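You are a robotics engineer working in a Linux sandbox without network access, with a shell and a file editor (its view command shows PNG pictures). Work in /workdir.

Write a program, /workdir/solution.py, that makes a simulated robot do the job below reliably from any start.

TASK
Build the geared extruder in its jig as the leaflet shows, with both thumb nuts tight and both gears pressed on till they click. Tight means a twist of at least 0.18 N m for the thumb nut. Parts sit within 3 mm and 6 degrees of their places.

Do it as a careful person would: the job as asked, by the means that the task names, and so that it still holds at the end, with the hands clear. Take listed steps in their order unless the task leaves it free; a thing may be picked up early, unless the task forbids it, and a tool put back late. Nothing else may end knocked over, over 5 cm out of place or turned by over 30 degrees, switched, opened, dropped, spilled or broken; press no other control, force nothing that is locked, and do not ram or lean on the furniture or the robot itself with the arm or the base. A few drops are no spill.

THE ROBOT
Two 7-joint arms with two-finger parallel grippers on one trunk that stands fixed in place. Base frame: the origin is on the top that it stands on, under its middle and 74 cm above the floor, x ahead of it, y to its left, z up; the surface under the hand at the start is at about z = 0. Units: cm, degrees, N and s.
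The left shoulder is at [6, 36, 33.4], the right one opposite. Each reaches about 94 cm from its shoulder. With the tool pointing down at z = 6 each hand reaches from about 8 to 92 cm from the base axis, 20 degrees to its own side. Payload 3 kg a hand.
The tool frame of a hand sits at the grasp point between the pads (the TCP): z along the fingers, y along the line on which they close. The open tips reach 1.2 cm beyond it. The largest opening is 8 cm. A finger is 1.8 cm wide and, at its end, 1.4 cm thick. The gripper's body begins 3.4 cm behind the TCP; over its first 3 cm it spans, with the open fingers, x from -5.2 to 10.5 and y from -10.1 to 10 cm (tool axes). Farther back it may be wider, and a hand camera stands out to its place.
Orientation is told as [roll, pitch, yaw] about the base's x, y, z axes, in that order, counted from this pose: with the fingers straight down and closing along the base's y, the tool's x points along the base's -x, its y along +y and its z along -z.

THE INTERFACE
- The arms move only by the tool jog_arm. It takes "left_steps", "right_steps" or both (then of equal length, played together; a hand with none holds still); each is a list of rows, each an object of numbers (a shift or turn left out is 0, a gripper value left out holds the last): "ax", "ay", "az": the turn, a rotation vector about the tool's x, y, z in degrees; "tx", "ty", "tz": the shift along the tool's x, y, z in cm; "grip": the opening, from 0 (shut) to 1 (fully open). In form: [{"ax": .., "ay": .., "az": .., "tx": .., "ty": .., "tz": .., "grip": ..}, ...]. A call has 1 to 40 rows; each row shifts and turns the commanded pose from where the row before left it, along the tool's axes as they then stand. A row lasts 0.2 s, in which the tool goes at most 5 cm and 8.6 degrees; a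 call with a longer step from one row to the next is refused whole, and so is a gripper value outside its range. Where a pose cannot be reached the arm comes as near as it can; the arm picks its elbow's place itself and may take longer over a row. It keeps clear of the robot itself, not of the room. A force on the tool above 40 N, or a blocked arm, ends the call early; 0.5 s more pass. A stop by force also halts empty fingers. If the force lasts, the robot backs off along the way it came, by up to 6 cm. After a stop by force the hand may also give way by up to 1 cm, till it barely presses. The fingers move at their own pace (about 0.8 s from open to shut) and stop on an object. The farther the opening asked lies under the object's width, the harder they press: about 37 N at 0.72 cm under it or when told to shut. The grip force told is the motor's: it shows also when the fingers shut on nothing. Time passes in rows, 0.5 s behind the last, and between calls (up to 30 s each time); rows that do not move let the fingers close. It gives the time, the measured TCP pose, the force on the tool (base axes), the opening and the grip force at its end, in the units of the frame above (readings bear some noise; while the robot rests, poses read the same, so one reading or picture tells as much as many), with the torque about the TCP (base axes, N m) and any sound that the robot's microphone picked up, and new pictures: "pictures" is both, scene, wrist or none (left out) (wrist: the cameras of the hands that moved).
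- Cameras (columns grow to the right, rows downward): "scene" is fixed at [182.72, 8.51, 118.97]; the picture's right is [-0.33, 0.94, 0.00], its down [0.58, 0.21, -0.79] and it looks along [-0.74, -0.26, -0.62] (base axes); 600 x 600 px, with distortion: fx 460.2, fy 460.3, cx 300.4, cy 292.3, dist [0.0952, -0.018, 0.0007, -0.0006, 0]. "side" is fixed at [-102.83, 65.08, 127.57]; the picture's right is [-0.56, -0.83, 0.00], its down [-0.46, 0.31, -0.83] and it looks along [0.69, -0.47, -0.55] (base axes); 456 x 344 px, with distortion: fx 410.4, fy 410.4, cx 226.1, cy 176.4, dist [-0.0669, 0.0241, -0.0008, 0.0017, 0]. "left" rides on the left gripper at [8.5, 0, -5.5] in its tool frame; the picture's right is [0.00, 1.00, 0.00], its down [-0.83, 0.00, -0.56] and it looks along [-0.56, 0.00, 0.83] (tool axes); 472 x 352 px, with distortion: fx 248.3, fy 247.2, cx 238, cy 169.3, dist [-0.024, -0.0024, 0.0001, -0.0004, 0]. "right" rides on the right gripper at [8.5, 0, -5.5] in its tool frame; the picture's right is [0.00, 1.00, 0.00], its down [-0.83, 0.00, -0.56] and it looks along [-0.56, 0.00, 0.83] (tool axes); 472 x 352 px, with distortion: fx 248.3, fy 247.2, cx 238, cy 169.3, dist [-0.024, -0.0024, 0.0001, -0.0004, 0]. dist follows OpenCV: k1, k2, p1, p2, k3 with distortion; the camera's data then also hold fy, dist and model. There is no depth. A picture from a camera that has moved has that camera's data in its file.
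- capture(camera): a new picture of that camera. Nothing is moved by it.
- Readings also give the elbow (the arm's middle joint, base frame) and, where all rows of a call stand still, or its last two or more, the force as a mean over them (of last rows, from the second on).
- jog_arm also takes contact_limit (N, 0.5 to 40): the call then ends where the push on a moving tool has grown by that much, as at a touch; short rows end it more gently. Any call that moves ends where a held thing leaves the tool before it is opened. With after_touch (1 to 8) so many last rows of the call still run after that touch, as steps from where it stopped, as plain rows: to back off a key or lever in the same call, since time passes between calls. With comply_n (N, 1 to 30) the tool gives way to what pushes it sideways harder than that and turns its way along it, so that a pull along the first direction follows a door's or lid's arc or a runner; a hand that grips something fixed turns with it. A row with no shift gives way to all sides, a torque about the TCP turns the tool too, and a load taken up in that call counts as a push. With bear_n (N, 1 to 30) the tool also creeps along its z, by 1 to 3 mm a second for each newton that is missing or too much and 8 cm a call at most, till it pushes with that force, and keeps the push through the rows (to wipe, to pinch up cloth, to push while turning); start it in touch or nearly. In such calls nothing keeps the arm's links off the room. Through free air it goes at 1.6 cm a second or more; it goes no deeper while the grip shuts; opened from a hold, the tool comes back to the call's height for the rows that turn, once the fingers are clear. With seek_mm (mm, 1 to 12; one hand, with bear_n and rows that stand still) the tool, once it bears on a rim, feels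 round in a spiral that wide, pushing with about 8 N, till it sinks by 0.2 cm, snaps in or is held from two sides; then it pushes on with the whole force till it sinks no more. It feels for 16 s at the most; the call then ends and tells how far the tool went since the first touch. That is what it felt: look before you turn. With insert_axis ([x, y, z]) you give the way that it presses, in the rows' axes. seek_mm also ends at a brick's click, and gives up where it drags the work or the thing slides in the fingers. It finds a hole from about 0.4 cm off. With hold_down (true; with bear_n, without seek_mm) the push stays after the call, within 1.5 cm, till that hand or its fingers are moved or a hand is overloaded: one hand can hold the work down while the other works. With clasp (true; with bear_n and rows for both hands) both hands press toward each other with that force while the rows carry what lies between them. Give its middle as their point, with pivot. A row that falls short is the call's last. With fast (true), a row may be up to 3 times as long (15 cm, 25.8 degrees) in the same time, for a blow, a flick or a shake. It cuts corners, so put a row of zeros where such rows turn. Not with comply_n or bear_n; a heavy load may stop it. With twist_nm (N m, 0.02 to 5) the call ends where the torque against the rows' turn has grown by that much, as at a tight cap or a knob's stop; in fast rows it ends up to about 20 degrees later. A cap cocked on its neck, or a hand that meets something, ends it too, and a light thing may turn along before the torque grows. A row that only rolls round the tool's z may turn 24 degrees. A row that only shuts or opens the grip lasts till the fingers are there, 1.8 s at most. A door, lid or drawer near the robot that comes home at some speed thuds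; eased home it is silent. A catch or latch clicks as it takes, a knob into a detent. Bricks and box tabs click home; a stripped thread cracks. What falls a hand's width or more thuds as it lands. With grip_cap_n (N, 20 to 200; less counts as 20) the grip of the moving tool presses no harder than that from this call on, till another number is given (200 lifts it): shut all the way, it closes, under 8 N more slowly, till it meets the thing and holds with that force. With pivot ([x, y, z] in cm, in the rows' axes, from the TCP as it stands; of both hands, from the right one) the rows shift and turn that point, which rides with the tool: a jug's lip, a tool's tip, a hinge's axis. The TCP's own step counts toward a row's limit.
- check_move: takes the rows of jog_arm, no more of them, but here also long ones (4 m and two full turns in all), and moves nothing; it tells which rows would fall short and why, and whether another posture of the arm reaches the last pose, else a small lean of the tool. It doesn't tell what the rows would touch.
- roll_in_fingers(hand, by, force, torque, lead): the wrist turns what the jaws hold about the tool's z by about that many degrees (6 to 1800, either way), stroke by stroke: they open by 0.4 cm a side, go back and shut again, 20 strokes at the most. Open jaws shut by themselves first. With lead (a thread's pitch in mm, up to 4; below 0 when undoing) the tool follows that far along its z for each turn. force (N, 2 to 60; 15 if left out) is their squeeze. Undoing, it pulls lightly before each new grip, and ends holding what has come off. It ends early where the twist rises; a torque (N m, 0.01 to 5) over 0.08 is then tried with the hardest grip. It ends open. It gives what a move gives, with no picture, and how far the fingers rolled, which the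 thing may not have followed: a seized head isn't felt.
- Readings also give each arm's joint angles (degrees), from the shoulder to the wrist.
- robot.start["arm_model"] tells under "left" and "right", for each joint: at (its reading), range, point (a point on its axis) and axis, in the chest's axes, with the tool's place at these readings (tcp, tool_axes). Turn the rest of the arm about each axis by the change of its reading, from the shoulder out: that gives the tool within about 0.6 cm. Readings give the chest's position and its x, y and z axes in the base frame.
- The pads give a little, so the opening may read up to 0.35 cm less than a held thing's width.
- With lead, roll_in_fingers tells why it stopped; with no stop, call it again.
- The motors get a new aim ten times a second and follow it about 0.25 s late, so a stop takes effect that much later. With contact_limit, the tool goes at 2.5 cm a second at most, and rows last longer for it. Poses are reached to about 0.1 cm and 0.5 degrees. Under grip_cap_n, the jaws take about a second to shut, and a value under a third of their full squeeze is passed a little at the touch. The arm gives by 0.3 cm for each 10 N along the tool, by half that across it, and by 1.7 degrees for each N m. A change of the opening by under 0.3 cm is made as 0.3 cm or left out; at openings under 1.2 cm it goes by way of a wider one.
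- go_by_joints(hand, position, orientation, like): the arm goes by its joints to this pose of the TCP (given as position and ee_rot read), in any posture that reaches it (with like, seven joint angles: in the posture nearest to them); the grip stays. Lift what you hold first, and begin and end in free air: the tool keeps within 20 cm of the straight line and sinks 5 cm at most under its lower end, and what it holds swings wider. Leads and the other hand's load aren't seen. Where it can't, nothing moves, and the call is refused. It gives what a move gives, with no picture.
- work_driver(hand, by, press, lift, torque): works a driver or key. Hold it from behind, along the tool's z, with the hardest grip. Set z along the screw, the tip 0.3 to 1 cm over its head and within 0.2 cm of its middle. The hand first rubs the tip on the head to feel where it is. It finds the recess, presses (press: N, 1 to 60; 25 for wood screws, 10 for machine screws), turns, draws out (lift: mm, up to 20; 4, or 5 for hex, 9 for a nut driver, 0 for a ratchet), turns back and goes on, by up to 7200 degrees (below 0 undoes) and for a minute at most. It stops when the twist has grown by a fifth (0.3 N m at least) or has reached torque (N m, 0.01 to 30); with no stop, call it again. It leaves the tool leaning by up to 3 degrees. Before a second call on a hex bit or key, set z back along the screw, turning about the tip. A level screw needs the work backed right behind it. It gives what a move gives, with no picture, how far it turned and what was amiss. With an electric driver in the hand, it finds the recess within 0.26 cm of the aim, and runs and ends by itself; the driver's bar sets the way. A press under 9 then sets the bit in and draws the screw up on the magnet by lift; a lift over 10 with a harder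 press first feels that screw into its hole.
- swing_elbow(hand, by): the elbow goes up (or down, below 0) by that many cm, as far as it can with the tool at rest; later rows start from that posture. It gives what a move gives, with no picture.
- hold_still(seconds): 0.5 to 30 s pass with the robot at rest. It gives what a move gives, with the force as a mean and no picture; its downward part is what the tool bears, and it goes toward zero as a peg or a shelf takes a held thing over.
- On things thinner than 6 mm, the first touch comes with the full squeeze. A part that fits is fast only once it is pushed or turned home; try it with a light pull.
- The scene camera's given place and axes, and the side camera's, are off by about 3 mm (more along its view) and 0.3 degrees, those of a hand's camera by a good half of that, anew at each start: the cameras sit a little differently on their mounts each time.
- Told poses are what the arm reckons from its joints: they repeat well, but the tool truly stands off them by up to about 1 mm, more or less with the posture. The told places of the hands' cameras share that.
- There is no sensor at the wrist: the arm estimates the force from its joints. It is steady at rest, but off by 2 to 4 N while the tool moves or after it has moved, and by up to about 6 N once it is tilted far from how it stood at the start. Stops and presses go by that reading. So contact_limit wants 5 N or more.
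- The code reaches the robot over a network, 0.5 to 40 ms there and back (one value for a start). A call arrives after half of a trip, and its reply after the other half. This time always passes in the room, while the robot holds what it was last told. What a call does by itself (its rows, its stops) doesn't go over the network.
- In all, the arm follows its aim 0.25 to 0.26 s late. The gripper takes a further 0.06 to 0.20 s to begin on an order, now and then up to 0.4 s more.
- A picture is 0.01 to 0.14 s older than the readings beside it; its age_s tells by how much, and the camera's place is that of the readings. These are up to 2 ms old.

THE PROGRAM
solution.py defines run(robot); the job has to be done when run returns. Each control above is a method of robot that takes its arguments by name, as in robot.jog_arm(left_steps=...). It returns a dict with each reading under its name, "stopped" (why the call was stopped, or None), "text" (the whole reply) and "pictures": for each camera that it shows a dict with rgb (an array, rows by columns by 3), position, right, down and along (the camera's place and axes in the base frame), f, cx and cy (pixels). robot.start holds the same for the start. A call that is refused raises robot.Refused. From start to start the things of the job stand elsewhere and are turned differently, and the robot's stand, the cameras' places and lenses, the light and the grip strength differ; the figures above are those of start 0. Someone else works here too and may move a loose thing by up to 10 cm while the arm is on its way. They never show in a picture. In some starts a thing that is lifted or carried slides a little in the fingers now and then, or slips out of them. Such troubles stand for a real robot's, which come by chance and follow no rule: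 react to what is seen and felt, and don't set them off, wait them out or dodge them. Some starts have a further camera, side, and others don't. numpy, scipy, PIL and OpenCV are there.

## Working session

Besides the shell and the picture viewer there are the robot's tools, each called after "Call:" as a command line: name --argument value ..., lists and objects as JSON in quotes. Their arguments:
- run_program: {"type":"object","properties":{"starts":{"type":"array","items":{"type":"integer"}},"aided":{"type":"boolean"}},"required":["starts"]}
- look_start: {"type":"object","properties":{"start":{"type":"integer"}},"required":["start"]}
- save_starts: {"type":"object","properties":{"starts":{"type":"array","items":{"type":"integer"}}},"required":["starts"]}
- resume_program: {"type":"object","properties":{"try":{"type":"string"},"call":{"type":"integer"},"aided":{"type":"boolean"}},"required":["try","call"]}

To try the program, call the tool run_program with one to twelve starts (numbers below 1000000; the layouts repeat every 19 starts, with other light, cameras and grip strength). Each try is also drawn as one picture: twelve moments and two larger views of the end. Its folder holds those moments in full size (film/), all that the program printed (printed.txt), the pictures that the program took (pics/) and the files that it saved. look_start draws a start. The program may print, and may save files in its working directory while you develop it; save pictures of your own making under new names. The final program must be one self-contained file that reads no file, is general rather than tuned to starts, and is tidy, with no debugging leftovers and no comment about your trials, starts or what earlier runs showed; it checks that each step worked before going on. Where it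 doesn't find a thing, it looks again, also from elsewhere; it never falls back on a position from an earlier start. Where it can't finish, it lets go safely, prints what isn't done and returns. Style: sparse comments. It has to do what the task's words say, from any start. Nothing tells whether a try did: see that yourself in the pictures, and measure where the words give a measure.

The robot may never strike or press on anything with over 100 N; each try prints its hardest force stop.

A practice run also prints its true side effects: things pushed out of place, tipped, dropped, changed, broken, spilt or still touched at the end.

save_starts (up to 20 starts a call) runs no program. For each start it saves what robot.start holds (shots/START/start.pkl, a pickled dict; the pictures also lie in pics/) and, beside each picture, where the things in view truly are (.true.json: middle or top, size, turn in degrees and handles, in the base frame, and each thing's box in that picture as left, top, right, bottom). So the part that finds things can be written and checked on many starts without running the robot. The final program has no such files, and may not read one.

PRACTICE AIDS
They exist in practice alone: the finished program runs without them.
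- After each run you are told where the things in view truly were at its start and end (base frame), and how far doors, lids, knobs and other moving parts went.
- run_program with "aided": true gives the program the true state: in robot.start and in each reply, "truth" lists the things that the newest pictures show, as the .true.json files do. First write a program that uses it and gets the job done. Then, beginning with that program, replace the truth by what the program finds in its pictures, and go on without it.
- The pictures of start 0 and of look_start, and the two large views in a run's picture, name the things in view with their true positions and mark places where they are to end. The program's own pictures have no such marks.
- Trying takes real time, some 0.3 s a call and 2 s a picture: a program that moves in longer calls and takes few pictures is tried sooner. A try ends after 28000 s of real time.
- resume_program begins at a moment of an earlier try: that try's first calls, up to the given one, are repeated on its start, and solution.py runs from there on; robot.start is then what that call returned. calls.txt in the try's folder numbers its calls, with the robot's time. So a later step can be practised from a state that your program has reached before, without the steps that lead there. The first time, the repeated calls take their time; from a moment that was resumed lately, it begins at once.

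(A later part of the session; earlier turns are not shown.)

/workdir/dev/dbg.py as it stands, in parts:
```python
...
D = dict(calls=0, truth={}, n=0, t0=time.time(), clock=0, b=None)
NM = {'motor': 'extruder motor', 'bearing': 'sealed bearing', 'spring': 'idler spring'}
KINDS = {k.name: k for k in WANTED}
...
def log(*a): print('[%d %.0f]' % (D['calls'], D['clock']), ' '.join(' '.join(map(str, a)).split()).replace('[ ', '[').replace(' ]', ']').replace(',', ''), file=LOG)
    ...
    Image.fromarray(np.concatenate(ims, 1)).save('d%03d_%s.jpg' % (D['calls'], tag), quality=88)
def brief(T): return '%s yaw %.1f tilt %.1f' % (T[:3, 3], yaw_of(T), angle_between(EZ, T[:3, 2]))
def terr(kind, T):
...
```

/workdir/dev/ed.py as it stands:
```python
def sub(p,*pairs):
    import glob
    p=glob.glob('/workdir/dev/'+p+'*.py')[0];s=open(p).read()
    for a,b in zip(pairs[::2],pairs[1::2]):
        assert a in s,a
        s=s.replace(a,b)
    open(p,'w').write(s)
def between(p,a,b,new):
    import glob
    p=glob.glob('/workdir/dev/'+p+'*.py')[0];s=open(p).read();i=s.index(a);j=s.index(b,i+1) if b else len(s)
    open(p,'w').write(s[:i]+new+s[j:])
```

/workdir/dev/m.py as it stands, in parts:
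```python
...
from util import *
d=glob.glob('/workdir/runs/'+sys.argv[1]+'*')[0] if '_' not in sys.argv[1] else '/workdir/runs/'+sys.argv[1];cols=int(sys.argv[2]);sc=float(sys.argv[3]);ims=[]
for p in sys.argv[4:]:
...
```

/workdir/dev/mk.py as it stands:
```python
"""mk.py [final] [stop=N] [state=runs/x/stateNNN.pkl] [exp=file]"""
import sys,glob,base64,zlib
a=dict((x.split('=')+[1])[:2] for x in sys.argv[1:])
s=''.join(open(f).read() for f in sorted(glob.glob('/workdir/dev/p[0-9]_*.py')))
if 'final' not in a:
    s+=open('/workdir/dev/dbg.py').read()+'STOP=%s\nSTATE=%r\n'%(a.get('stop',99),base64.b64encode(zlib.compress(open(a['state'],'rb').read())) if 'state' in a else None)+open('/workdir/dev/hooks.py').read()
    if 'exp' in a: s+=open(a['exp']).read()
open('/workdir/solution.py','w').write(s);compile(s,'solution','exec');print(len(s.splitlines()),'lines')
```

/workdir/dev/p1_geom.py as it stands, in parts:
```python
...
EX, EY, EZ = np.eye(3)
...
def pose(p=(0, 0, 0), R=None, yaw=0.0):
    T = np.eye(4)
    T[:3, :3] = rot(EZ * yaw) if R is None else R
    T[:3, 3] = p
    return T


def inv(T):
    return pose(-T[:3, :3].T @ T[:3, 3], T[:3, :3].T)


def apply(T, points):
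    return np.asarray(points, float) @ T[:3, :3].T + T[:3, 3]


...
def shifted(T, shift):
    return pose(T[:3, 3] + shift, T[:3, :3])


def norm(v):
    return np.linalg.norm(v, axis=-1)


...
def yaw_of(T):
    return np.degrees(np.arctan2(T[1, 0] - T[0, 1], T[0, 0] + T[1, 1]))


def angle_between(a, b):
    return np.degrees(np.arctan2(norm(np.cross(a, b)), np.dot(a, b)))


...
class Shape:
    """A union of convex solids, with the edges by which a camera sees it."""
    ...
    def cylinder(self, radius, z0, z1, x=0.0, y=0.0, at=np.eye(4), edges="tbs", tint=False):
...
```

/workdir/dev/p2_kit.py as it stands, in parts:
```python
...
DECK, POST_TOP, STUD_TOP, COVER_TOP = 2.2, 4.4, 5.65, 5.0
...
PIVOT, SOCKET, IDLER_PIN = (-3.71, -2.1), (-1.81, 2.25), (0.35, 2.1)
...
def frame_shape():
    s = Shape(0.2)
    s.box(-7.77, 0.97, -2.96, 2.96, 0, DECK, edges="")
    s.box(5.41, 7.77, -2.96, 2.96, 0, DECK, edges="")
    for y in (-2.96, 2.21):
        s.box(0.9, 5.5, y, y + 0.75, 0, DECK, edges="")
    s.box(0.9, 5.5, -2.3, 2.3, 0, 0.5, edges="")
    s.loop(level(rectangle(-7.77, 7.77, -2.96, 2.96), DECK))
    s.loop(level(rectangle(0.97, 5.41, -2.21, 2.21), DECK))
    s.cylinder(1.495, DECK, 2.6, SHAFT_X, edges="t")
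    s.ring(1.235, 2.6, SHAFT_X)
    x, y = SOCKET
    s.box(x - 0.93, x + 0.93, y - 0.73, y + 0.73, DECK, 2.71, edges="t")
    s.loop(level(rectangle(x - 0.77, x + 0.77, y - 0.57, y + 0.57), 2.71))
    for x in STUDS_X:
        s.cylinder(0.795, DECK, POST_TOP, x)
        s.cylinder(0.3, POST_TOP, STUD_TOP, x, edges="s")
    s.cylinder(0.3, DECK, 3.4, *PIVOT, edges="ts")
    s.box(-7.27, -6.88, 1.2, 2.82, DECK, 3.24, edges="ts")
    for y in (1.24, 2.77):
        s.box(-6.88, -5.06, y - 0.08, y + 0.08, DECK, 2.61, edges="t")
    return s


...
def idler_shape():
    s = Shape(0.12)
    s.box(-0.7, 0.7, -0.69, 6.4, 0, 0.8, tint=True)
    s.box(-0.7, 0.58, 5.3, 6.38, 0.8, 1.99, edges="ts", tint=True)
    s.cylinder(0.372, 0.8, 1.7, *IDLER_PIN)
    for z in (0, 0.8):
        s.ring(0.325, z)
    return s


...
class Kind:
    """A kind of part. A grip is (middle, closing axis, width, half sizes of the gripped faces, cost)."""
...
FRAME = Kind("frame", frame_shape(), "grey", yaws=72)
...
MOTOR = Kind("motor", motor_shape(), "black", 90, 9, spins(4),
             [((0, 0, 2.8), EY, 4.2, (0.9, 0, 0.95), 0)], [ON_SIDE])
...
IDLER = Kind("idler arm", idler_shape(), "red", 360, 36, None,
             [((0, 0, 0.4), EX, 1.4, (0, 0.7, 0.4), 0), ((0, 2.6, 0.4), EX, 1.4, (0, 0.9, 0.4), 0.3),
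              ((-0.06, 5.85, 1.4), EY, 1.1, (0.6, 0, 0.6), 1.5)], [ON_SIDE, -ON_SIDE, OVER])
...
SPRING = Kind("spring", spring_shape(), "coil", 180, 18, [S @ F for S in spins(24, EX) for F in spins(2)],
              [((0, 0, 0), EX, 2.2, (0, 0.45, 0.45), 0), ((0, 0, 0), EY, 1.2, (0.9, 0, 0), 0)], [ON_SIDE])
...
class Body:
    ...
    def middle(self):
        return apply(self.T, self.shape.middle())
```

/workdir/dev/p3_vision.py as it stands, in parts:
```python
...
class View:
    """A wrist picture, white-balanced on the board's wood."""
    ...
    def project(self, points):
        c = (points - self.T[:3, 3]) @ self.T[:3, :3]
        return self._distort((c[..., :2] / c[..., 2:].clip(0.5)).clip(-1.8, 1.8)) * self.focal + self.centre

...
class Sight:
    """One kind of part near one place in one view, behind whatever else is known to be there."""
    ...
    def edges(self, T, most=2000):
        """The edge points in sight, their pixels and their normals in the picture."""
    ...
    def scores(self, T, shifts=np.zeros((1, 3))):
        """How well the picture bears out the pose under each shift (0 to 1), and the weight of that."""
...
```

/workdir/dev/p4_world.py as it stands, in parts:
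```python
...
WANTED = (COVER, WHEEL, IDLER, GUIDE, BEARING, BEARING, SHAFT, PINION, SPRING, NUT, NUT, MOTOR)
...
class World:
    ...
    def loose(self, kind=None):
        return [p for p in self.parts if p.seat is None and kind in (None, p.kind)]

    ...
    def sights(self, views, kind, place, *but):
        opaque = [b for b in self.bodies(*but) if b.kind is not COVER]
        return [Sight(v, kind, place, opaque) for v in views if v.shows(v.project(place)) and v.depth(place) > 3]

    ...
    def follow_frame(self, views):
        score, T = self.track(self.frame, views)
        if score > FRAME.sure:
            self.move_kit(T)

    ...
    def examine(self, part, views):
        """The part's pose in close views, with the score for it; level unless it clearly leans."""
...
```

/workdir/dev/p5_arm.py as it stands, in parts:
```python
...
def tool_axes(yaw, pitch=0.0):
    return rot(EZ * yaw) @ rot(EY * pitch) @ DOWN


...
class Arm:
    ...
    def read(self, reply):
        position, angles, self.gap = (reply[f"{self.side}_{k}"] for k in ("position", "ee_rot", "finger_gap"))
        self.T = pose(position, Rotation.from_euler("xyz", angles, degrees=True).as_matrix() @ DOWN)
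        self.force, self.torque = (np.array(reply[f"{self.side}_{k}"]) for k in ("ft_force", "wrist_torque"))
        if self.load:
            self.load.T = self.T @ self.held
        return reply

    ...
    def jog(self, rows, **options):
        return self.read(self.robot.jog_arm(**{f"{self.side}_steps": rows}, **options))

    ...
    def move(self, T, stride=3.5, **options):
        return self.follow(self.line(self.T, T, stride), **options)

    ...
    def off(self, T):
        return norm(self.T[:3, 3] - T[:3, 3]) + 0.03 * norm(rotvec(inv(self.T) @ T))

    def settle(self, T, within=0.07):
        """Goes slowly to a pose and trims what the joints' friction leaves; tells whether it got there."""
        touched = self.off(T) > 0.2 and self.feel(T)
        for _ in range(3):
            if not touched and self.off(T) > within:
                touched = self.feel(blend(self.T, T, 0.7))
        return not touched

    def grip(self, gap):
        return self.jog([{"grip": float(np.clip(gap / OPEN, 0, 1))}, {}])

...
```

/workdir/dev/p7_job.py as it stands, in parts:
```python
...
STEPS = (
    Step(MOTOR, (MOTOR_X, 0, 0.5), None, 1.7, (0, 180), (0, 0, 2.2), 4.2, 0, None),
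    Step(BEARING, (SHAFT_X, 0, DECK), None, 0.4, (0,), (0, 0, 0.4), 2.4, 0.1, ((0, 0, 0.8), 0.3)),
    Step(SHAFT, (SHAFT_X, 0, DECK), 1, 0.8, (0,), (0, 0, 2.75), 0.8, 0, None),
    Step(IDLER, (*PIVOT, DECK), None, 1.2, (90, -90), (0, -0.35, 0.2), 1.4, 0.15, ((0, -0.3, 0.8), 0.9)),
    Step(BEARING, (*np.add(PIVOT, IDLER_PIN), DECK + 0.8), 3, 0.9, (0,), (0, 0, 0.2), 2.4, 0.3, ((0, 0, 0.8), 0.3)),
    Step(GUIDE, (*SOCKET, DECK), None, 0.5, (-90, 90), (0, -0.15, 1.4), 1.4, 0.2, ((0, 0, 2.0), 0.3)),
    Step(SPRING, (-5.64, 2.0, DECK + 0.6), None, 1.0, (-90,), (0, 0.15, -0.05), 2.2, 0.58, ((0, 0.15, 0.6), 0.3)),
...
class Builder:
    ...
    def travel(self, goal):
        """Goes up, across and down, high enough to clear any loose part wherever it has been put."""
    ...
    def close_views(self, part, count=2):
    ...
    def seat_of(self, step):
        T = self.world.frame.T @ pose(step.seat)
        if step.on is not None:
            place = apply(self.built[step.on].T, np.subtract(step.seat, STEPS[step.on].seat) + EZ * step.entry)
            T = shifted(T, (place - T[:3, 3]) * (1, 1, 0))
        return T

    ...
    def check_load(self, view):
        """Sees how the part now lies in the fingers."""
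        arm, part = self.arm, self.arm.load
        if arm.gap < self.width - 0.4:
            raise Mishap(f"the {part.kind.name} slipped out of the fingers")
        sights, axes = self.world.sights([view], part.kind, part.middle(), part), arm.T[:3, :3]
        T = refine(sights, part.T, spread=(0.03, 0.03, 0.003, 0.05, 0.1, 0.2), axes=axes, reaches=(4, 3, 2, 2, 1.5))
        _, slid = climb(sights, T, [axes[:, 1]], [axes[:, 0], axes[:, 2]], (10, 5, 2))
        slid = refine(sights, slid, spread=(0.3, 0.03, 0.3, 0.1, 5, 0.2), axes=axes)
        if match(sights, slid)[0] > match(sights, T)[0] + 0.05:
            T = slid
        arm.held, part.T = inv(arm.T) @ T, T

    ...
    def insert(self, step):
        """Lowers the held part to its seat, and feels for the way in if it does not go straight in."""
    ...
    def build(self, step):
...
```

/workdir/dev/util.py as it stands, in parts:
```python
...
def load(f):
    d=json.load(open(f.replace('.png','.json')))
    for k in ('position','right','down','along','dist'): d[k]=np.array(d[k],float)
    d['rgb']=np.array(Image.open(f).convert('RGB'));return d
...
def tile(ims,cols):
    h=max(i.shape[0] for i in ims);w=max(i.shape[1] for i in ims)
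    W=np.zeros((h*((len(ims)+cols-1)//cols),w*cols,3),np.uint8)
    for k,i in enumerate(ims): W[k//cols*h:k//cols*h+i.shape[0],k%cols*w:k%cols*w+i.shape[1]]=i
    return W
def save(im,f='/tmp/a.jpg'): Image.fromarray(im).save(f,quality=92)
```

View /tmp/a.jpg

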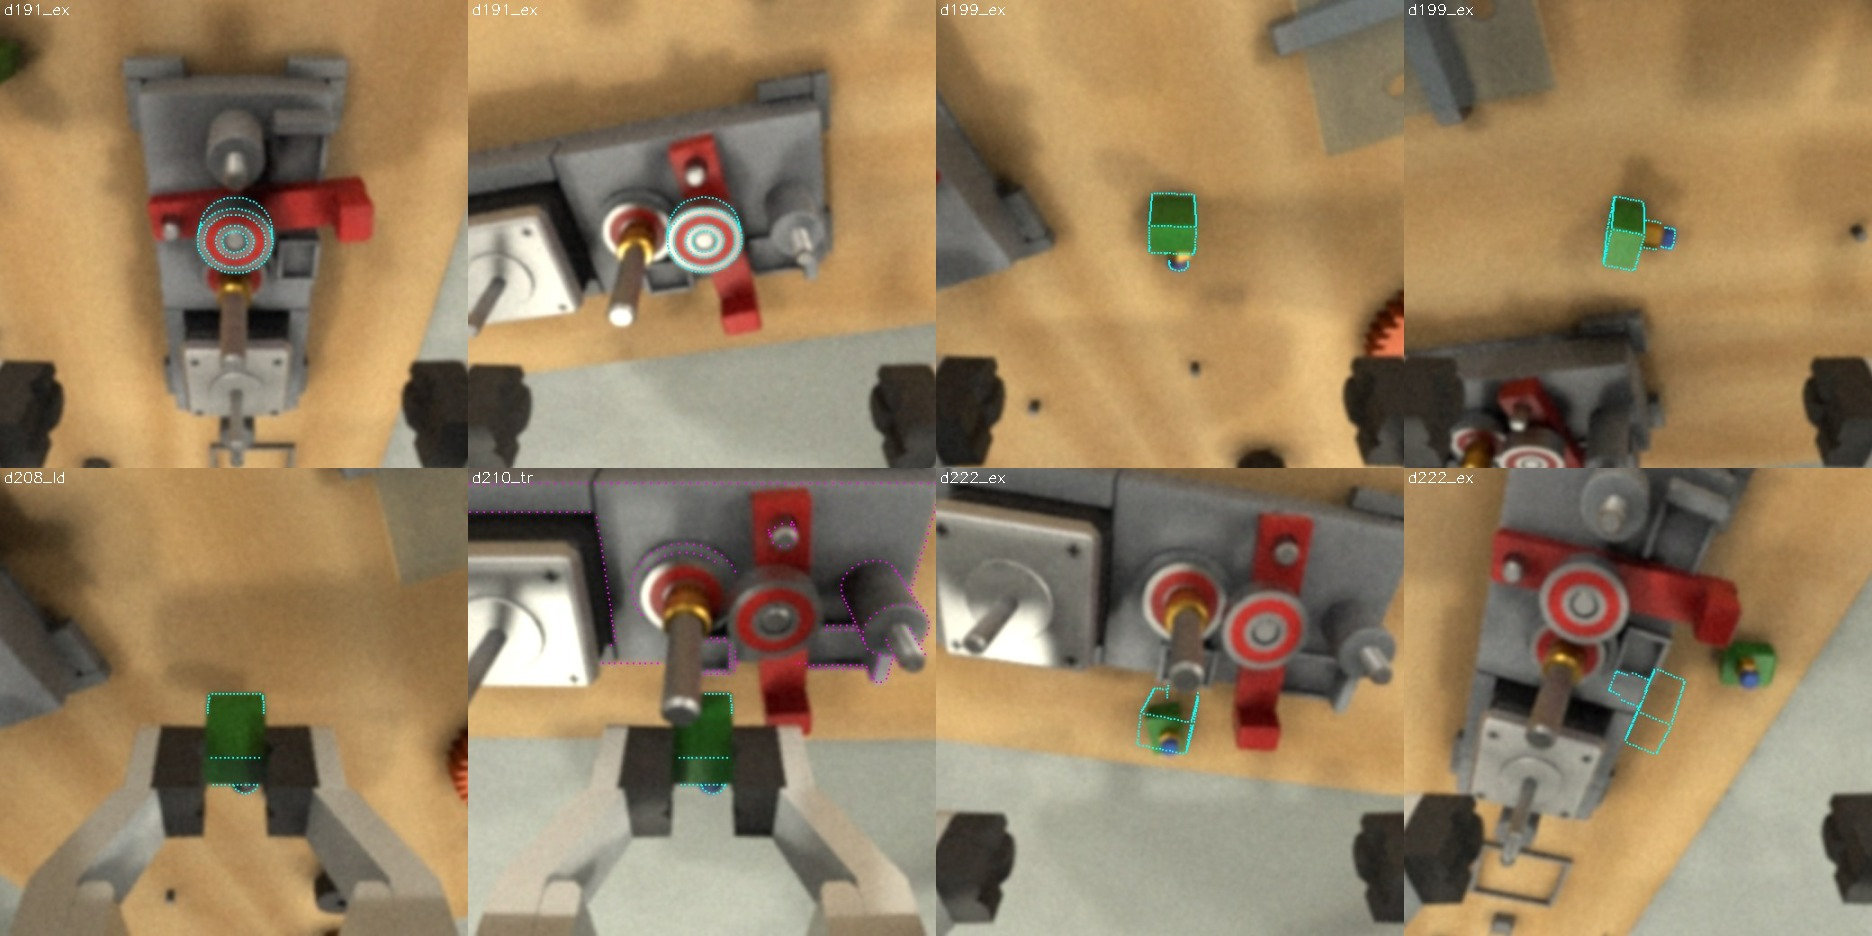

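```bash
cd /workdir && head -3 runs/012_start0/calls.txt; tail -2 runs/012_start0/calls.txt; ls runs/012_start0/pics | head -30; cat /tmp/fs.py; cat dev/util.py
```

```text
1 1.7 s jog_arm
2 4.7 s jog_arm
3 6.2 s jog_arm
221 526.8 s jog_arm
222 527.5 s jog_arm
200_right.json
200_right.png
202_right.json
202_right.png
214_right.json
214_right.png
216_right.json
216_right.png
225_right.json
225_right.png
227_right.json
227_right.png
229_right.json
229_right.png
232_right.json
232_right.png
234_right.json
234_right.png
236_right.json
236_right.png
238_right.json
238_right.png
246_right.json
246_right.png
248_right.json
248_right.png
258_right.json
258_right.png
261_right.json
261_right.png
exec(open('/workdir/dev/tv.py').read().split("if __name__")[0])
import glob,re
from util import load
np.set_printoptions(precision=2,suppress=True,linewidth=200)
al=unit(np.array([-8.5,0,12.5]));C=pose([8.5,0,-5.5],np.c_[EY,np.cross(al,EY),al])
def sets(name):
    out=[]
    for s in (0,1,2):
        d=f'runs/009_start{s}';pics=sorted(glob.glob(d+'/pics/*.png'))[4:];st=pickle.load(open(sorted(glob.glob(d+'/state*'))[-1],'rb'));i=5;cur=None
        def view(k):
            a=st['arms']['right' in pics[k]];p=load(pics[k]);return View(p,camera_of(p)@inv(C),gap,C@a[0],np.median(a[3],0))
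        for l in open(d+'/printed.txt'):
            w=l.split()[2:];gap=8
            if not w: continue
            tr=re.search(r'true \[(.*?)\] yaw (\S+) tilt (\S+)',l)
            if w[0]=='calibrated': i+=4
            if w[0]=='===': cur=l
            n={'examine':2,'load':1}.get(w[0],0) or (w[0]=='track' and w[1]!='frame')
            if n and name in cur and tr and tr[3]=='0' and float(tr[1].split(',')[2])<(7.1 if name=='motor' else 5):
                if w[0]=='load': gap=float(w[2])
                out.append(([view(k) for k in range(i,i+n)],np.array(eval(tr[1])),float(tr[2])+180))
            i+=n
    return out
def motor(a,c,b,z0,z1,z2,z3,zb,zs,top):
    s = Shape()
    def o(a): return np.array([[a, c-a], [a, a-c], [a-c, a], [c-a, a], [-a, a-c], [-a, c-a], [c-a, -a], [a-c, -a]])
    s.prism(o(a), z0, z1, edges="b");s.prism(o(b), z1, z2, tint=True);s.prism(o(a), z2, z3, edges="t")
    s.cylinder(1.08, z3, zb, edges="t");s.cylinder(0.245, zb, top, edges="ts")
    for x, y in rectangle(-1.55, 1.55, -1.55, 1.55): s.ring(0.13, zs, x, y)
    return Kind('motor',s,'black')
def guide(hx,hy,h,x,z,r1,y1,r2,y2):
    s = Shape(0.1);s.box(-hx,hx,-hy,hy,0,h,tint=True);f=shifted(ALONG_Y,[x,0,z])
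    s.cylinder(r1,hy,y1,at=f,edges="s");s.cylinder(r2,y1,y2,at=f,edges="ts");return Kind('guide',s,'green')
ims=[]
for name,f,par,mid in (('motor',motor,[2.0,.2,1.99,.08,.95,3.05,3.76,3.98,3.83,6.35],[0,0,3.2]),('guide',guide,[.7,.5,2,-.3,1.3,.4,1.1,.32,1.6],[0,.55,1])):
    S=sets(name)[:8];par=np.array(par,float);k=f(*par);P=[];SG=[]
    for V,c,yaw in S:
        T=pose(c,yaw=yaw)@pose(-np.array(mid));sg=[Sight(v,k,c,[]) for v in V];P.append(match(sg,T,lattice((.3,.3,0),.04))[1]);SG.append(sg)
    def ev(par,fit):
        k=f(*par);sc=[]
        for i,sg in enumerate(SG):
            for x in sg: x.shape=k.shape
            if fit: P[i]=refine(sg,P[i],spread=(1,1,.01,.01,.01,2),reaches=(3,2,2))
            sc.append(match(sg,P[i])[0])
        return np.array(sc)
    print(name,ev(par,1))
    for st in (.06,.04,.04,.02,.02):
        best=ev(par,1).mean()
        for i in range(len(par)):
            for d in (st,-st):
                q=par.copy();q[i]+=d;e=ev(q,0).mean()
                if e>best+.001: best,par=e,q
    print(par,ev(par,1),np.array([P[i][2,3]+mid[2]-S[i][1][2] for i in range(len(S))]))
    for sg,T in list(zip(SG,P))[:4]:
        v=sg[0].view;im=cv2.resize(v.image.clip(0,255).astype(np.uint8),None,fx=2,fy=2,interpolation=cv2.INTER_CUBIC)
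        for p in sg[0].edges(T)[1]:
            x,y=np.rint((p+.5)*2-.5).astype(int);im[y,x]=(0,255,255)
        r=85 if name=='motor' else 45;c=(v.project(apply(T,mid)-EZ*(name=='motor')*.5).clip(r,v.size-r)*2).astype(int);ims.append(cv2.resize(im[c[1]-2*r:c[1]+2*r,c[0]-2*r:c[0]+2*r],(340,340)))
save(tile(ims,4))
import numpy as np, cv2, json
from PIL import Image
def load(f):
    d=json.load(open(f.replace('.png','.json')))
    for k in ('position','right','down','along','dist'): d[k]=np.array(d[k],float)
    d['rgb']=np.array(Image.open(f).convert('RGB'));return d
def proj(d,P):
    P=np.asarray(P,float);M=np.array([d['right'],d['down'],d['along']])
    c=(P-d['position'])@M.T;x=c[...,0]/c[...,2];y=c[...,1]/c[...,2];r=x*x+y*y
    k1,k2,p1,p2,k3=d['dist'];g=1+k1*r+k2*r*r
    return np.stack([d['f']*(x*g+2*p1*x*y+p2*(r+2*x*x))+d['cx'],d['fy']*(y*g+p1*(r+2*y*y)+2*p2*x*y)+d['cy']],-1)
def ortho(d,o,u,v,ur,vr,s=60,grid=True,gain=1.3):
    U,V=np.meshgrid(np.arange(ur[0],ur[1],1/s),np.arange(vr[1],vr[0],-1/s))
    P=np.array(o)+U[...,None]*np.array(u)+V[...,None]*np.array(v)
    m=proj(d,P).astype(np.float32)
    im=cv2.remap(d['rgb'],m[...,0],m[...,1],cv2.INTER_CUBIC)
    im=np.clip(im*gain,0,255).astype(np.uint8)
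    if grid:
        for a in range(int(np.ceil(ur[0])),int(ur[1])+1):
            for b in range(int(np.ceil(vr[0])),int(vr[1])+1):
                cv2.drawMarker(im,(int(round((a-ur[0])*s)),int(round((vr[1]-b)*s))),(0,255,255),cv2.MARKER_CROSS,7,1)
            cv2.putText(im,str(a),(int((a-ur[0])*s)-5,12),0,.45,(255,255,255),1)
        for b in range(int(np.ceil(vr[0])),int(vr[1])+1): cv2.putText(im,str(b),(2,int((vr[1]-b)*s)+4),0,.45,(255,255,255),1)
    return im
def tile(ims,cols):
    h=max(i.shape[0] for i in ims);w=max(i.shape[1] for i in ims)
    W=np.zeros((h*((len(ims)+cols-1)//cols),w*cols,3),np.uint8)
    for k,i in enumerate(ims): W[k//cols*h:k//cols*h+i.shape[0],k%cols*w:k%cols*w+i.shape[1]]=i
    return W
def save(im,f='/tmp/a.jpg'): Image.fromarray(im).save(f,quality=92)
```

```bash
cd /workdir && cat > dev/off.py <<'E'
"""offline replay: exec this. events(run) -> list of Ev(name, part, views, world, truth, call, load)"""
import glob,pickle,sys,types
sys.path.insert(0,'/workdir/dev')
for _f in sorted(glob.glob('/workdir/dev/p[0-9]_*.py')): exec(compile(open(_f).read(),_f,'exec'))
from util import load,tile,save
np.set_printoptions(precision=2,suppress=True,linewidth=200)
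KINDS={k.name:k for k in WANTED}
NM = {'motor': 'extruder motor', 'bearing': 'sealed bearing', 'spring': 'idler spring'}
def mkworld(s):
    w=World(s['frame']);w.board.T=s['board'];w.leaflet.T=s['leaflet']
    for n,T,seat in s['parts']:
        w.parts.append(Body(KINDS[n],T));w.parts[-1].seat=seat
    return w
class Ev:
    def __init__(s,run,pics,e):
        s.run=run;s.name,pi,s.metas,s.state,s.truth=e;s.pics=pics;s.world=mkworld(s.state);s.call=s.state['calls']
        s.part=s.world.parts[pi] if isinstance(pi,int) else s.world.frame if pi is None else None
        s.kind=s.part.kind if s.part else KINDS[pi]
    @property
    def views(s):
        if not hasattr(s,'_v'): s._v=[View(load(s.pics[i]),T,gap,s.state['arms'][side=='right'][0],wood) for i,T,gap,side,wood in s.metas]
        return s._v
    def true(s,T=None,kind=None):
        kind=kind or s.kind;T=s.part.T if T is None else T
        c=[t for t in s.truth if t['name']==NM.get(kind.name,kind.name)];m=apply(T,kind.shape.middle())
        return min(c,key=lambda t:norm(m-t['centre'])) if c else None
def events(run,name=None,kind=None):
    d='/workdir/runs/'+run;ev=pickle.load(open(d+'/events.pkl','rb'))
    pics=sorted([f for f in glob.glob(d+'/pics/*.png') if '/000_' not in f and ('left' in f or 'right' in f)],key=lambda f:int(f.split('/')[-1].split('_')[0]))
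    out=[Ev(run,pics,e) for e in ev if name in (None,e[0])]
    return [e for e in out if kind in (None,e.kind)]
def brief(T): return '%s yaw %.1f tilt %.1f' % (T[:3, 3], yaw_of(T), angle_between(EZ, T[:3, 2]))
def draw(v,centre,r,items=(),px=400,text=''):
    """items: (sight,T)"""
    c=v.project(np.asarray(centre,float));k=px/(2*r);M=np.array([[k,0,px/2-k*c[0]],[0,k,px/2-k*c[1]]])
    im=cv2.warpAffine(v.image.clip(0,255).astype(np.uint8),M,(px,px),flags=cv2.INTER_CUBIC)
    for (sg,T),col in zip(items,[(0,255,255),(255,0,255),(0,255,0)]*5):
        for p in sg.edges(T)[1]:
            x,y=np.rint(M@np.r_[p,1]).astype(int)
            if 0<x<px and 0<y<px: im[y-1:y+1,x-1:x+1]=col
    cv2.putText(im,text,(3,14),0,.5,(255,255,255),1);return im
E
cat > /tmp/t.py <<'E'
exec(open('/workdir/dev/off.py').read())
ims=[]
es=events('010_start0','examine',MOTOR)[1:]+events('010_start1','examine',MOTOR)[1:]
for top in (3.2,3.4,3.5,3.6,3.7,3.8):
    s=Shape(.05);s.cylinder(.3,DECK,top,*PIVOT,edges='t');k=Kind('p',s,None)
    print(top,[round(float(Sight(v,k,apply(e.world.frame.T,s.middle()),[]).scores(e.world.frame.T)[0][0]),2) for e in es for v in e.views])
for e in es:
    for v in e.views: ims.append(draw(v,apply(e.world.frame.T,(-4,0,3)),60,[(Sight(v,FRAME,e.world.frame.middle(),[]),e.world.frame.T)],480))
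for e in events('010_start0','examine',IDLER)[1:]:
    T=e.world.examine(e.part,e.views)[1]
    for v in e.views: ims.append(draw(v,e.part.middle(),60,[(Sight(v,IDLER,e.part.middle(),[]),T)],480))
    for top in (1.6,1.7,1.8,1.9,2):
        s=Shape(.05);s.cylinder(.37,.8,top,*IDLER_PIN,edges='t');k=Kind('p',s,None)
        print(top,[round(float(Sight(v,k,apply(T,s.middle()),[]).scores(T)[0][0]),2) for v in e.views])
save(tile(ims,4))
E
python3 /tmp/t.py
```

```text
3.2 [0.44, 0.37, 0.47, 0.29]
3.4 [0.58, 0.22, 0.62, 0.16]
3.5 [0.54, 0.29, 0.51, 0.26]
3.6 [0.46, 0.4, 0.48, 0.43]
3.7 [0.43, 0.47, 0.44, 0.55]
3.8 [0.37, 0.35, 0.4, 0.34]
1.6 [0.6, 0.59]
1.7 [0.73, 0.71]
1.8 [0.83, 0.66]
1.9 [0.87, 0.39]
2 [0.77, 0.29]
1.6 [0.79, 0.71]
1.7 [0.82, 0.69]
1.8 [0.78, 0.6]
1.9 [0.65, 0.4]
2 [0.45, 0.32]
```

View /tmp/a.jpg

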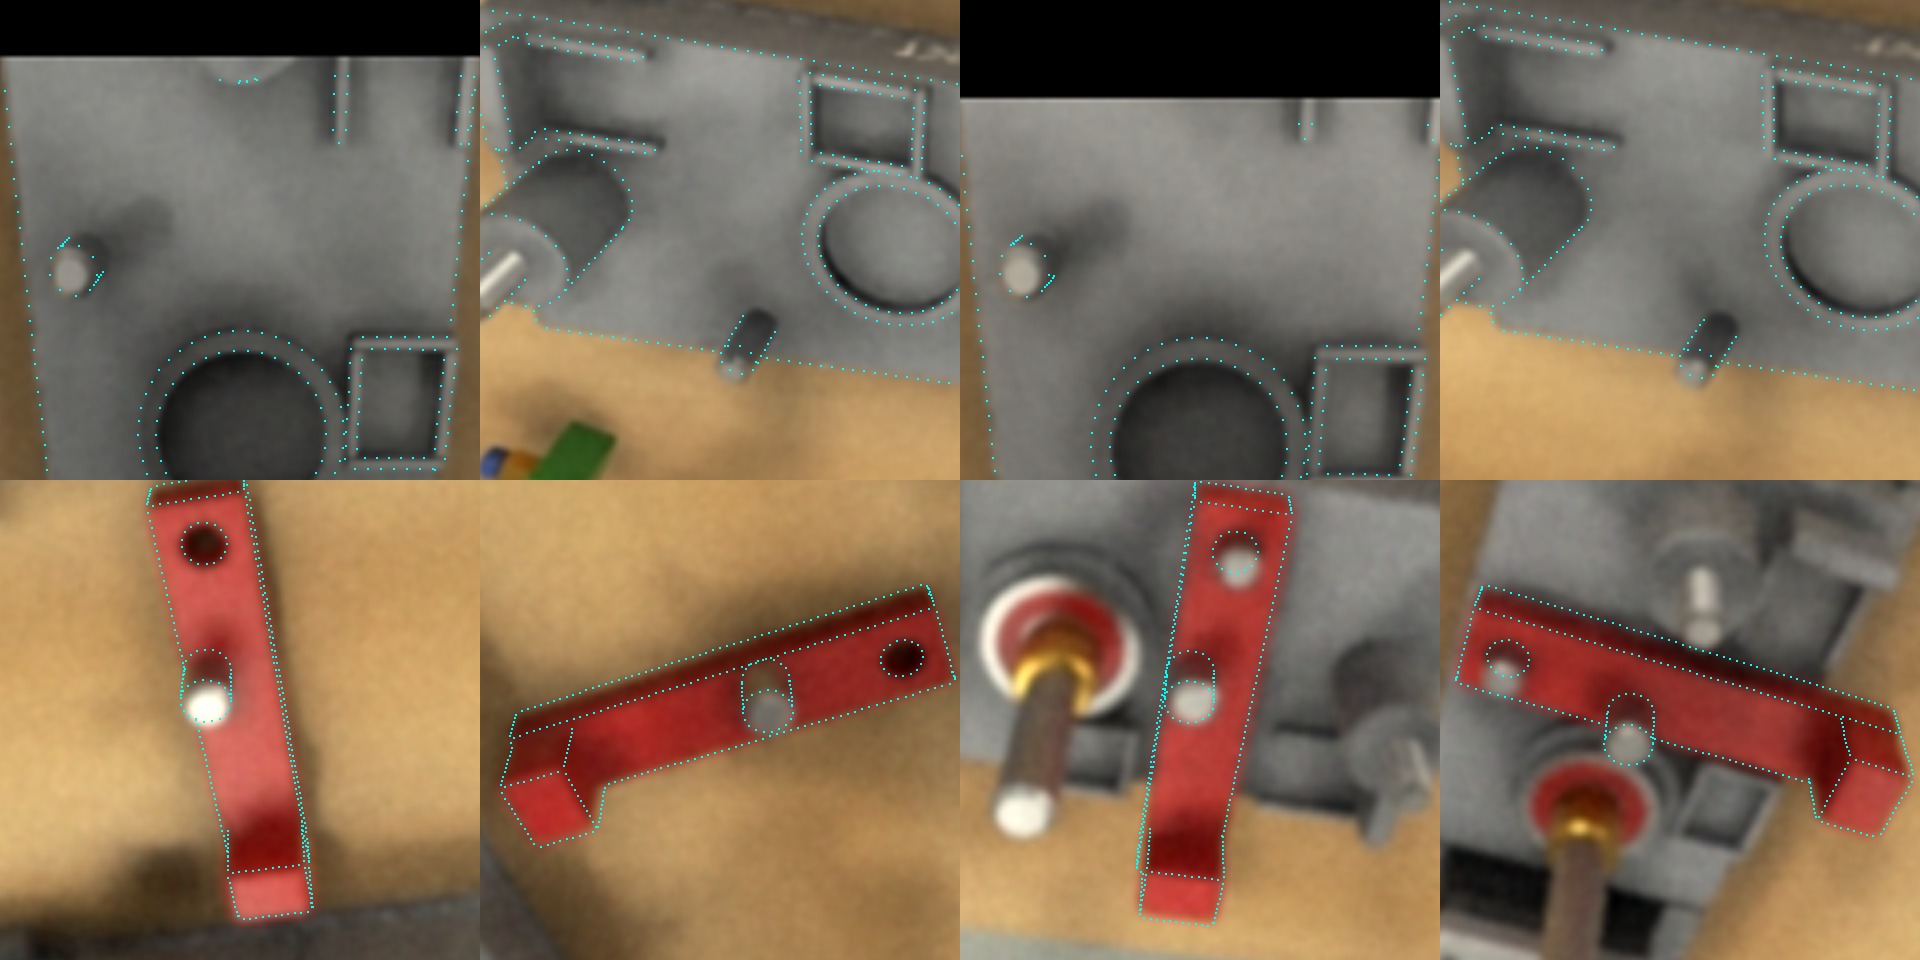

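```bash
cd /workdir && python3 - <<'E'
import sys; sys.path.insert(0,'dev')
from ed import *
sub('p2','    s.cylinder(0.3, DECK, 3.4, *PIVOT, edges="ts")\n','    s.cylinder(0.3, DECK, 3.55, *PIVOT, edges="s")\n    s.cylinder(0.2, 3.55, 3.7, *PIVOT, edges="t")\n',
 '    s.cylinder(0.372, 0.8, 1.7, *IDLER_PIN)\n','    s.cylinder(0.372, 0.8, 1.7, *IDLER_PIN, edges="bs")\n    s.cylinder(0.3, 1.7, 1.82, *IDLER_PIN, edges="t")\n')
sub('p7',"""[axes[:, 1]], [axes[:, 0], axes[:, 2]], (10, 5, 2))""","""[axes[:, 1]], [axes[:, 2]], (10, 5, 2))""","spread=(0.3, 0.03, 0.3, 0.1, 5, 0.2)","spread=(0.02, 0.03, 0.3, 0.1, 5, 0.2)",
 "(0, -0.15, 1.4), 1.4, 0.2,","(0, -0.1, 1.45), 1.4, 0.15,")
E
cat > /tmp/e2.py <<'E'
def experiment(b):
    arm=b.arm; part=b.built[4]; idler=b.built[3]
    tool=pose(part.middle()+EZ*1.6, tool_axes(0))
    arm.grip(1.2); b.travel(shifted(tool,EZ*2)); arm.settle(shifted(tool,EZ*.4),.1)
    arm.jog([{}]*10,bear_n=12); arm.jog([{}]*8,bear_n=24)
    arm.move(shifted(arm.T,EZ*3),1); arm.grip(3.6)
    tool=b.world.frame.T@pose((*PIVOT,DECK),yaw=-1.5)@pose((-.06,5.95,1.3+1.2),tool_axes(-90))
    b.travel(shifted(tool,EZ*2)); arm.settle(tool); arm.grip(1.45); log('gap',arm.gap, D['last']['right_grasp_force']); arm.grip(2.5)
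    arm.move(shifted(arm.T,EZ*3),1); arm.grip(8)
    v=b.close_views(idler); b.world.follow_frame(v)
    for p in (idler,part):
        p.T=b.world.examine(p,v)[1]; p.seat=inv(b.world.frame.T)@p.T
    for s in STEPS[5:8]: b.build(s)
E
python3 dev/mk.py state=runs/012_start0/state195.pkl exp=/tmp/e2.py
```

```text
1614 lines
```

Call:
resume_program --try "012_start0" --call 195 --aided true

```text
start 0: the program ran to its end; ended at 704 s after 97 calls; force stops 0; side effects: none; picture: runs/013_start0/film.png
truly, at the start (base frame, cm): extruder motor middle [72.5, 13.0, 4.0], turned -129.0 degrees; sealed bearing middle [75.7, -3.0, 2.0], turned 180.0 degrees; drive shaft middle [64.2, -3.0, 3.4], turned 180.0 degrees; idler arm middle [73.0, -14.5, 1.8], turned 103.0 degrees; sealed bearing middle [70.2, -3.0, 2.0], turned 180.0 degrees; idler spring middle [77.8, 6.7, 1.4], turned -98.0 degrees; filament guide middle [38.6, -1.7, 1.8], turned -112.0 degrees; cover plate middle [47.7, -9.0, 2.1], turned -180.0 degrees; thumb nut middle [14.9, 1.4, 1.6], turned 125.0 degrees; thumb nut middle [22.8, -0.8, 1.6], turned 141.0 degrees; small gear middle [15.5, -12.4, 1.9], turned 83.0 degrees; large gear middle [29.5, -10.7, 1.9], turned -111.0 degrees; extruder leaflet middle [47.5, -30.2, 13.3], turned 180.0 degrees; extruder frame middle [47.7, 6.0, 3.6], turned -180.0 degrees; extruder kit board middle [47.7, -1.5, 1.0], turned -180.0 degrees
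truly, at the end (base frame, cm): extruder motor middle [50.8, 6.1, 4.5], turned -90.0 degrees; sealed bearing middle [44.2, 6.0, 4.2], turned 103.0 degrees; drive shaft middle [46.3, 6.0, 5.5], turned -96.0 degrees; idler arm middle [43.8, 6.8, 4.0], turned -179.0 degrees; sealed bearing middle [46.3, 6.0, 3.4], turned -123.0 degrees; idler spring middle [42.0, 8.1, 3.6], turned -179.0 degrees; filament guide middle [45.9, 8.8, 4.0], turned 180.0 degrees; cover plate middle [47.7, -9.0, 2.1], turned 180.0 degrees; thumb nut middle [14.9, 1.4, 1.6], turned 125.0 degrees; thumb nut middle [22.8, -0.8, 1.6], turned 141.0 degrees; small gear middle [15.5, -12.4, 1.9], turned 83.0 degrees; large gear middle [29.5, -10.7, 1.9], turned -111.0 degrees; extruder frame middle [47.6, 6.1, 3.6], turned 180.0 degrees; extruder kit board middle [47.7, -1.5, 1.0], turned 180.0 degrees; extruder leaflet middle [47.5, -30.2, 13.3], turned 180.0 degrees
Mishap('the spring does not sit in its place')
built 6
```

```bash
cd /workdir && cat runs/013_start0/log.txt | cut -c1-300 | grep -v '^  '
```

```text
[200 485] settle [-10 3 -5 2] [10 -4 10 2] [-7 6 -7 4]
[201 488] {'bear_n': 12} p [44.12 6.19 5.91] F [-0.9 -1.2 13.8] Tz 0.12 gap 1.18
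[202 490] {'bear_n': 24} p [44.17 6.24 5.8] F [-4.0 -3.4 23.1] Tz 0.05 gap 1.18
[208 506] settle [1 4 5 3] [2 -4 -2 4]
[209 507] gap 1.49 0.2
[216 520] track frame 0.52 moved [0.01 0.02 -0.] -0.1
[216 520] examine idler arm 0.67 [43.93 3.99 2.98] yaw -1.6 tilt 0.0 | true [44.0 6.7 4.0] yaw 179.0 tilt 0 err [0.02 0.15 -0.03]
[216 520] examine bearing 0.76 [44.33 6.08 3.83] yaw -0.1 tilt 0.0 | true [44.3 6.0 4.2] yaw 99.0 tilt 0 err [0.03 0.08 0.03]
[216 520] === STEP 5 filament guide real 210
[216 520] plan 0.57 right gap 2.8 yaw 158 lean 7 direct
[220 531] examine filament guide 0.69 [39.1 -1.8 0.82] yaw 66.7 tilt 0.0 | true [38.6 -1.7 1.8] yaw -112.0 tilt 0 err [0.03 0.1 0.02]
[220 531] plan 0.44 right gap 2.8 yaw 157 lean 0 direct
[222 539] track filament guide 0.75 moved [-0.01 -0.02 0.] 0.4
[224 543] settle [-3 3 -2 2]
[226 545] settle [3 1 -2 1]
[229 549] load gap 1.27 score 0.70 change [-0.02 0. -0.] [-0. 0. 0.02] | true [38.5 -1.7 4.8] yaw -112.0 tilt 0 err [0.07 0.05 0.]
[231 556] load gap 1.27 score 0.68 change [-0.02 -0. -0.] [-0. 0.01 0.01] | true [45.9 8.8 6.5] yaw -180.0 tilt 0 err [0.04 0.04 0.01]
[231 556] track frame 0.52 moved [-0.02 -0.04 -0.] 0.0
[233 560] settle [-4 3 -1 1] [-2 2 1 1]
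[234 562] inserted None at [0.01 0.05 0.22] yaw 0.1 tilt 0.1
[241 573] track frame 0.46 moved [-0.01 0.05 0.] -0.0
[241 573] examine filament guide 0.61 [45.86 8.32 3.02] yaw -1.6 tilt 0.0 | true [45.9 8.8 4.0] yaw -180.0 tilt 0 err [-0.03 0.03 0.02]
[241 573] MISFIT [0.05 0.02 1.69]
[241 573] === STEP 6 spring real 262
[241 573] plan 5.80 left gap 3.6 yaw -9 lean 12 tips [0. -0.29 -0.08] via [48.84 -2.05 1.4] yaw 0.0 tilt 0.0
[247 598] examine spring 0.63 [77.76 6.72 1.37] yaw 82.3 tilt 0.0 | true [77.7 6.7 1.4] yaw -99.0 tilt 11 err [0.06 0.02 -0.03]
[247 598] plan 5.98 left gap 3.6 yaw -8 lean 0 tips [0. 0.05 0.19] via [48.84 -2.05 1.4] yaw 180.0 tilt 0.0
[249 612] track spring 0.48 moved [0.04 -0.04 0.] -0.2
[251 620] settle [5 4 4 3]
[255 624] settle [0 -4 6 3] [0 -5 6 3] [1 -4 6 5]
[258 628] load gap 2.08 score 0.51 change [-0.04 0. -0.] [0. 0. -0.] | true [77.7 6.6 4.1] yaw -98.0 tilt 11 err [0.14 0.08 -0.01]
[260 641] settle [3 3 4 4]
[261 644] TOUCH p [48.92 -2.45 2.78] F [0.4 1.2 2.1] Tz 0.17 gap 2.08
[264 648] plan 0.31 left gap 3.6 yaw -90 lean 15 direct
[268 655] examine spring 0.59 [48.89 -2.13 1.29] yaw 0.9 tilt 16.6 | true [48.8 -2.1 1.4] yaw 180.0 tilt 11 err [0.09 -0.03 -0.11]
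[268 655] plan 1.88 left gap 3.6 yaw -84 lean 17 direct
[270 661] track spring 0.47 moved [-0.05 -0.03 -0.] -0.1
[272 664] settle [4 -3 2 4]
[274 667] settle [2 -7 -2 5]
[277 671] load gap 2.11 score 0.49 change [0.01 -0. 0.] [0. -0. -0.01] | true [48.7 -2.1 4.4] yaw -173.0 tilt 12 err [0.07 -0.03 -0.14]
[279 676] load gap 2.11 score 0.41 change [0.02 -0. 0.] [0. -0. -0.] | true [41.9 8.2 6.7] yaw -179.0 tilt 5 err [0.13 -0.03 -0.08]
[279 676] track frame 0.61 moved [0.12 -0.04 0.] 0.2
[283 681] settle [1 2 5 5] [0 2 -8 5] [5 -7 7 4] [-1 3 1 6]
[284 683] TOUCH p [42.07 8.11 5.77] F [-1.2 -0.4 1.0] Tz 0.2 gap 2.11
[285 692] {'bear_n': 10 'seek_mm': 3} SANK {' since the first touch': [0.02 0.19 -0.41]} p [42.1 8.28 5.34] F [0.9 -2.9 0.9] Tz 0.06 gap 2.11
[285 692] inserted None at [-0.04 0.14 0.57] yaw 2.1 tilt 1.0
[292 704] track frame 0.55 moved [0.02 -0.02 -0.] 0.0
[292 704] examine spring 0.56 [42. 8. 3.23] yaw 0.3 tilt 0.0 | true [42.0 8.1 3.6] yaw -179.0 tilt 12 err [0. -0.1 -0.37]
[292 704] MISFIT [0.14 -0.37 0.01]
Traceback (most recent call last):
<run_path>.Mishap: the spring does not sit in its place
[292 704] END real 429 cpu 44 built 6
```

```bash
cd /workdir
cat > /tmp/t.py <<'E'
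exec(open('/workdir/dev/off.py').read())
ims=[]
for e in events('013_start0',None,SPRING):
    T=e.world.examine(e.part,e.views)[1] if e.name=='examine' else e.part.T
    for v in e.views:
        sg=e.world.sights([v],SPRING,e.part.middle(),e.part)[0]
        ims.append(draw(v,e.part.middle(),40,[(sg,T)],360,e.name+str(e.call)))
save(tile(ims,4))
E
python3 /tmp/t.py
cat > /tmp/e3.py <<'E'
def experiment(b):
    p=b.world.loose(SPRING)[0]; p.T=b.seat_of(STEPS[6]); p.seat=inv(b.world.frame.T)@p.T; b.built.append(p)
    b.build(STEPS[7])
E
python3 dev/mk.py state=runs/013_start0/state292.pkl exp=/tmp/e3.py
```

```text
1604 lines
```

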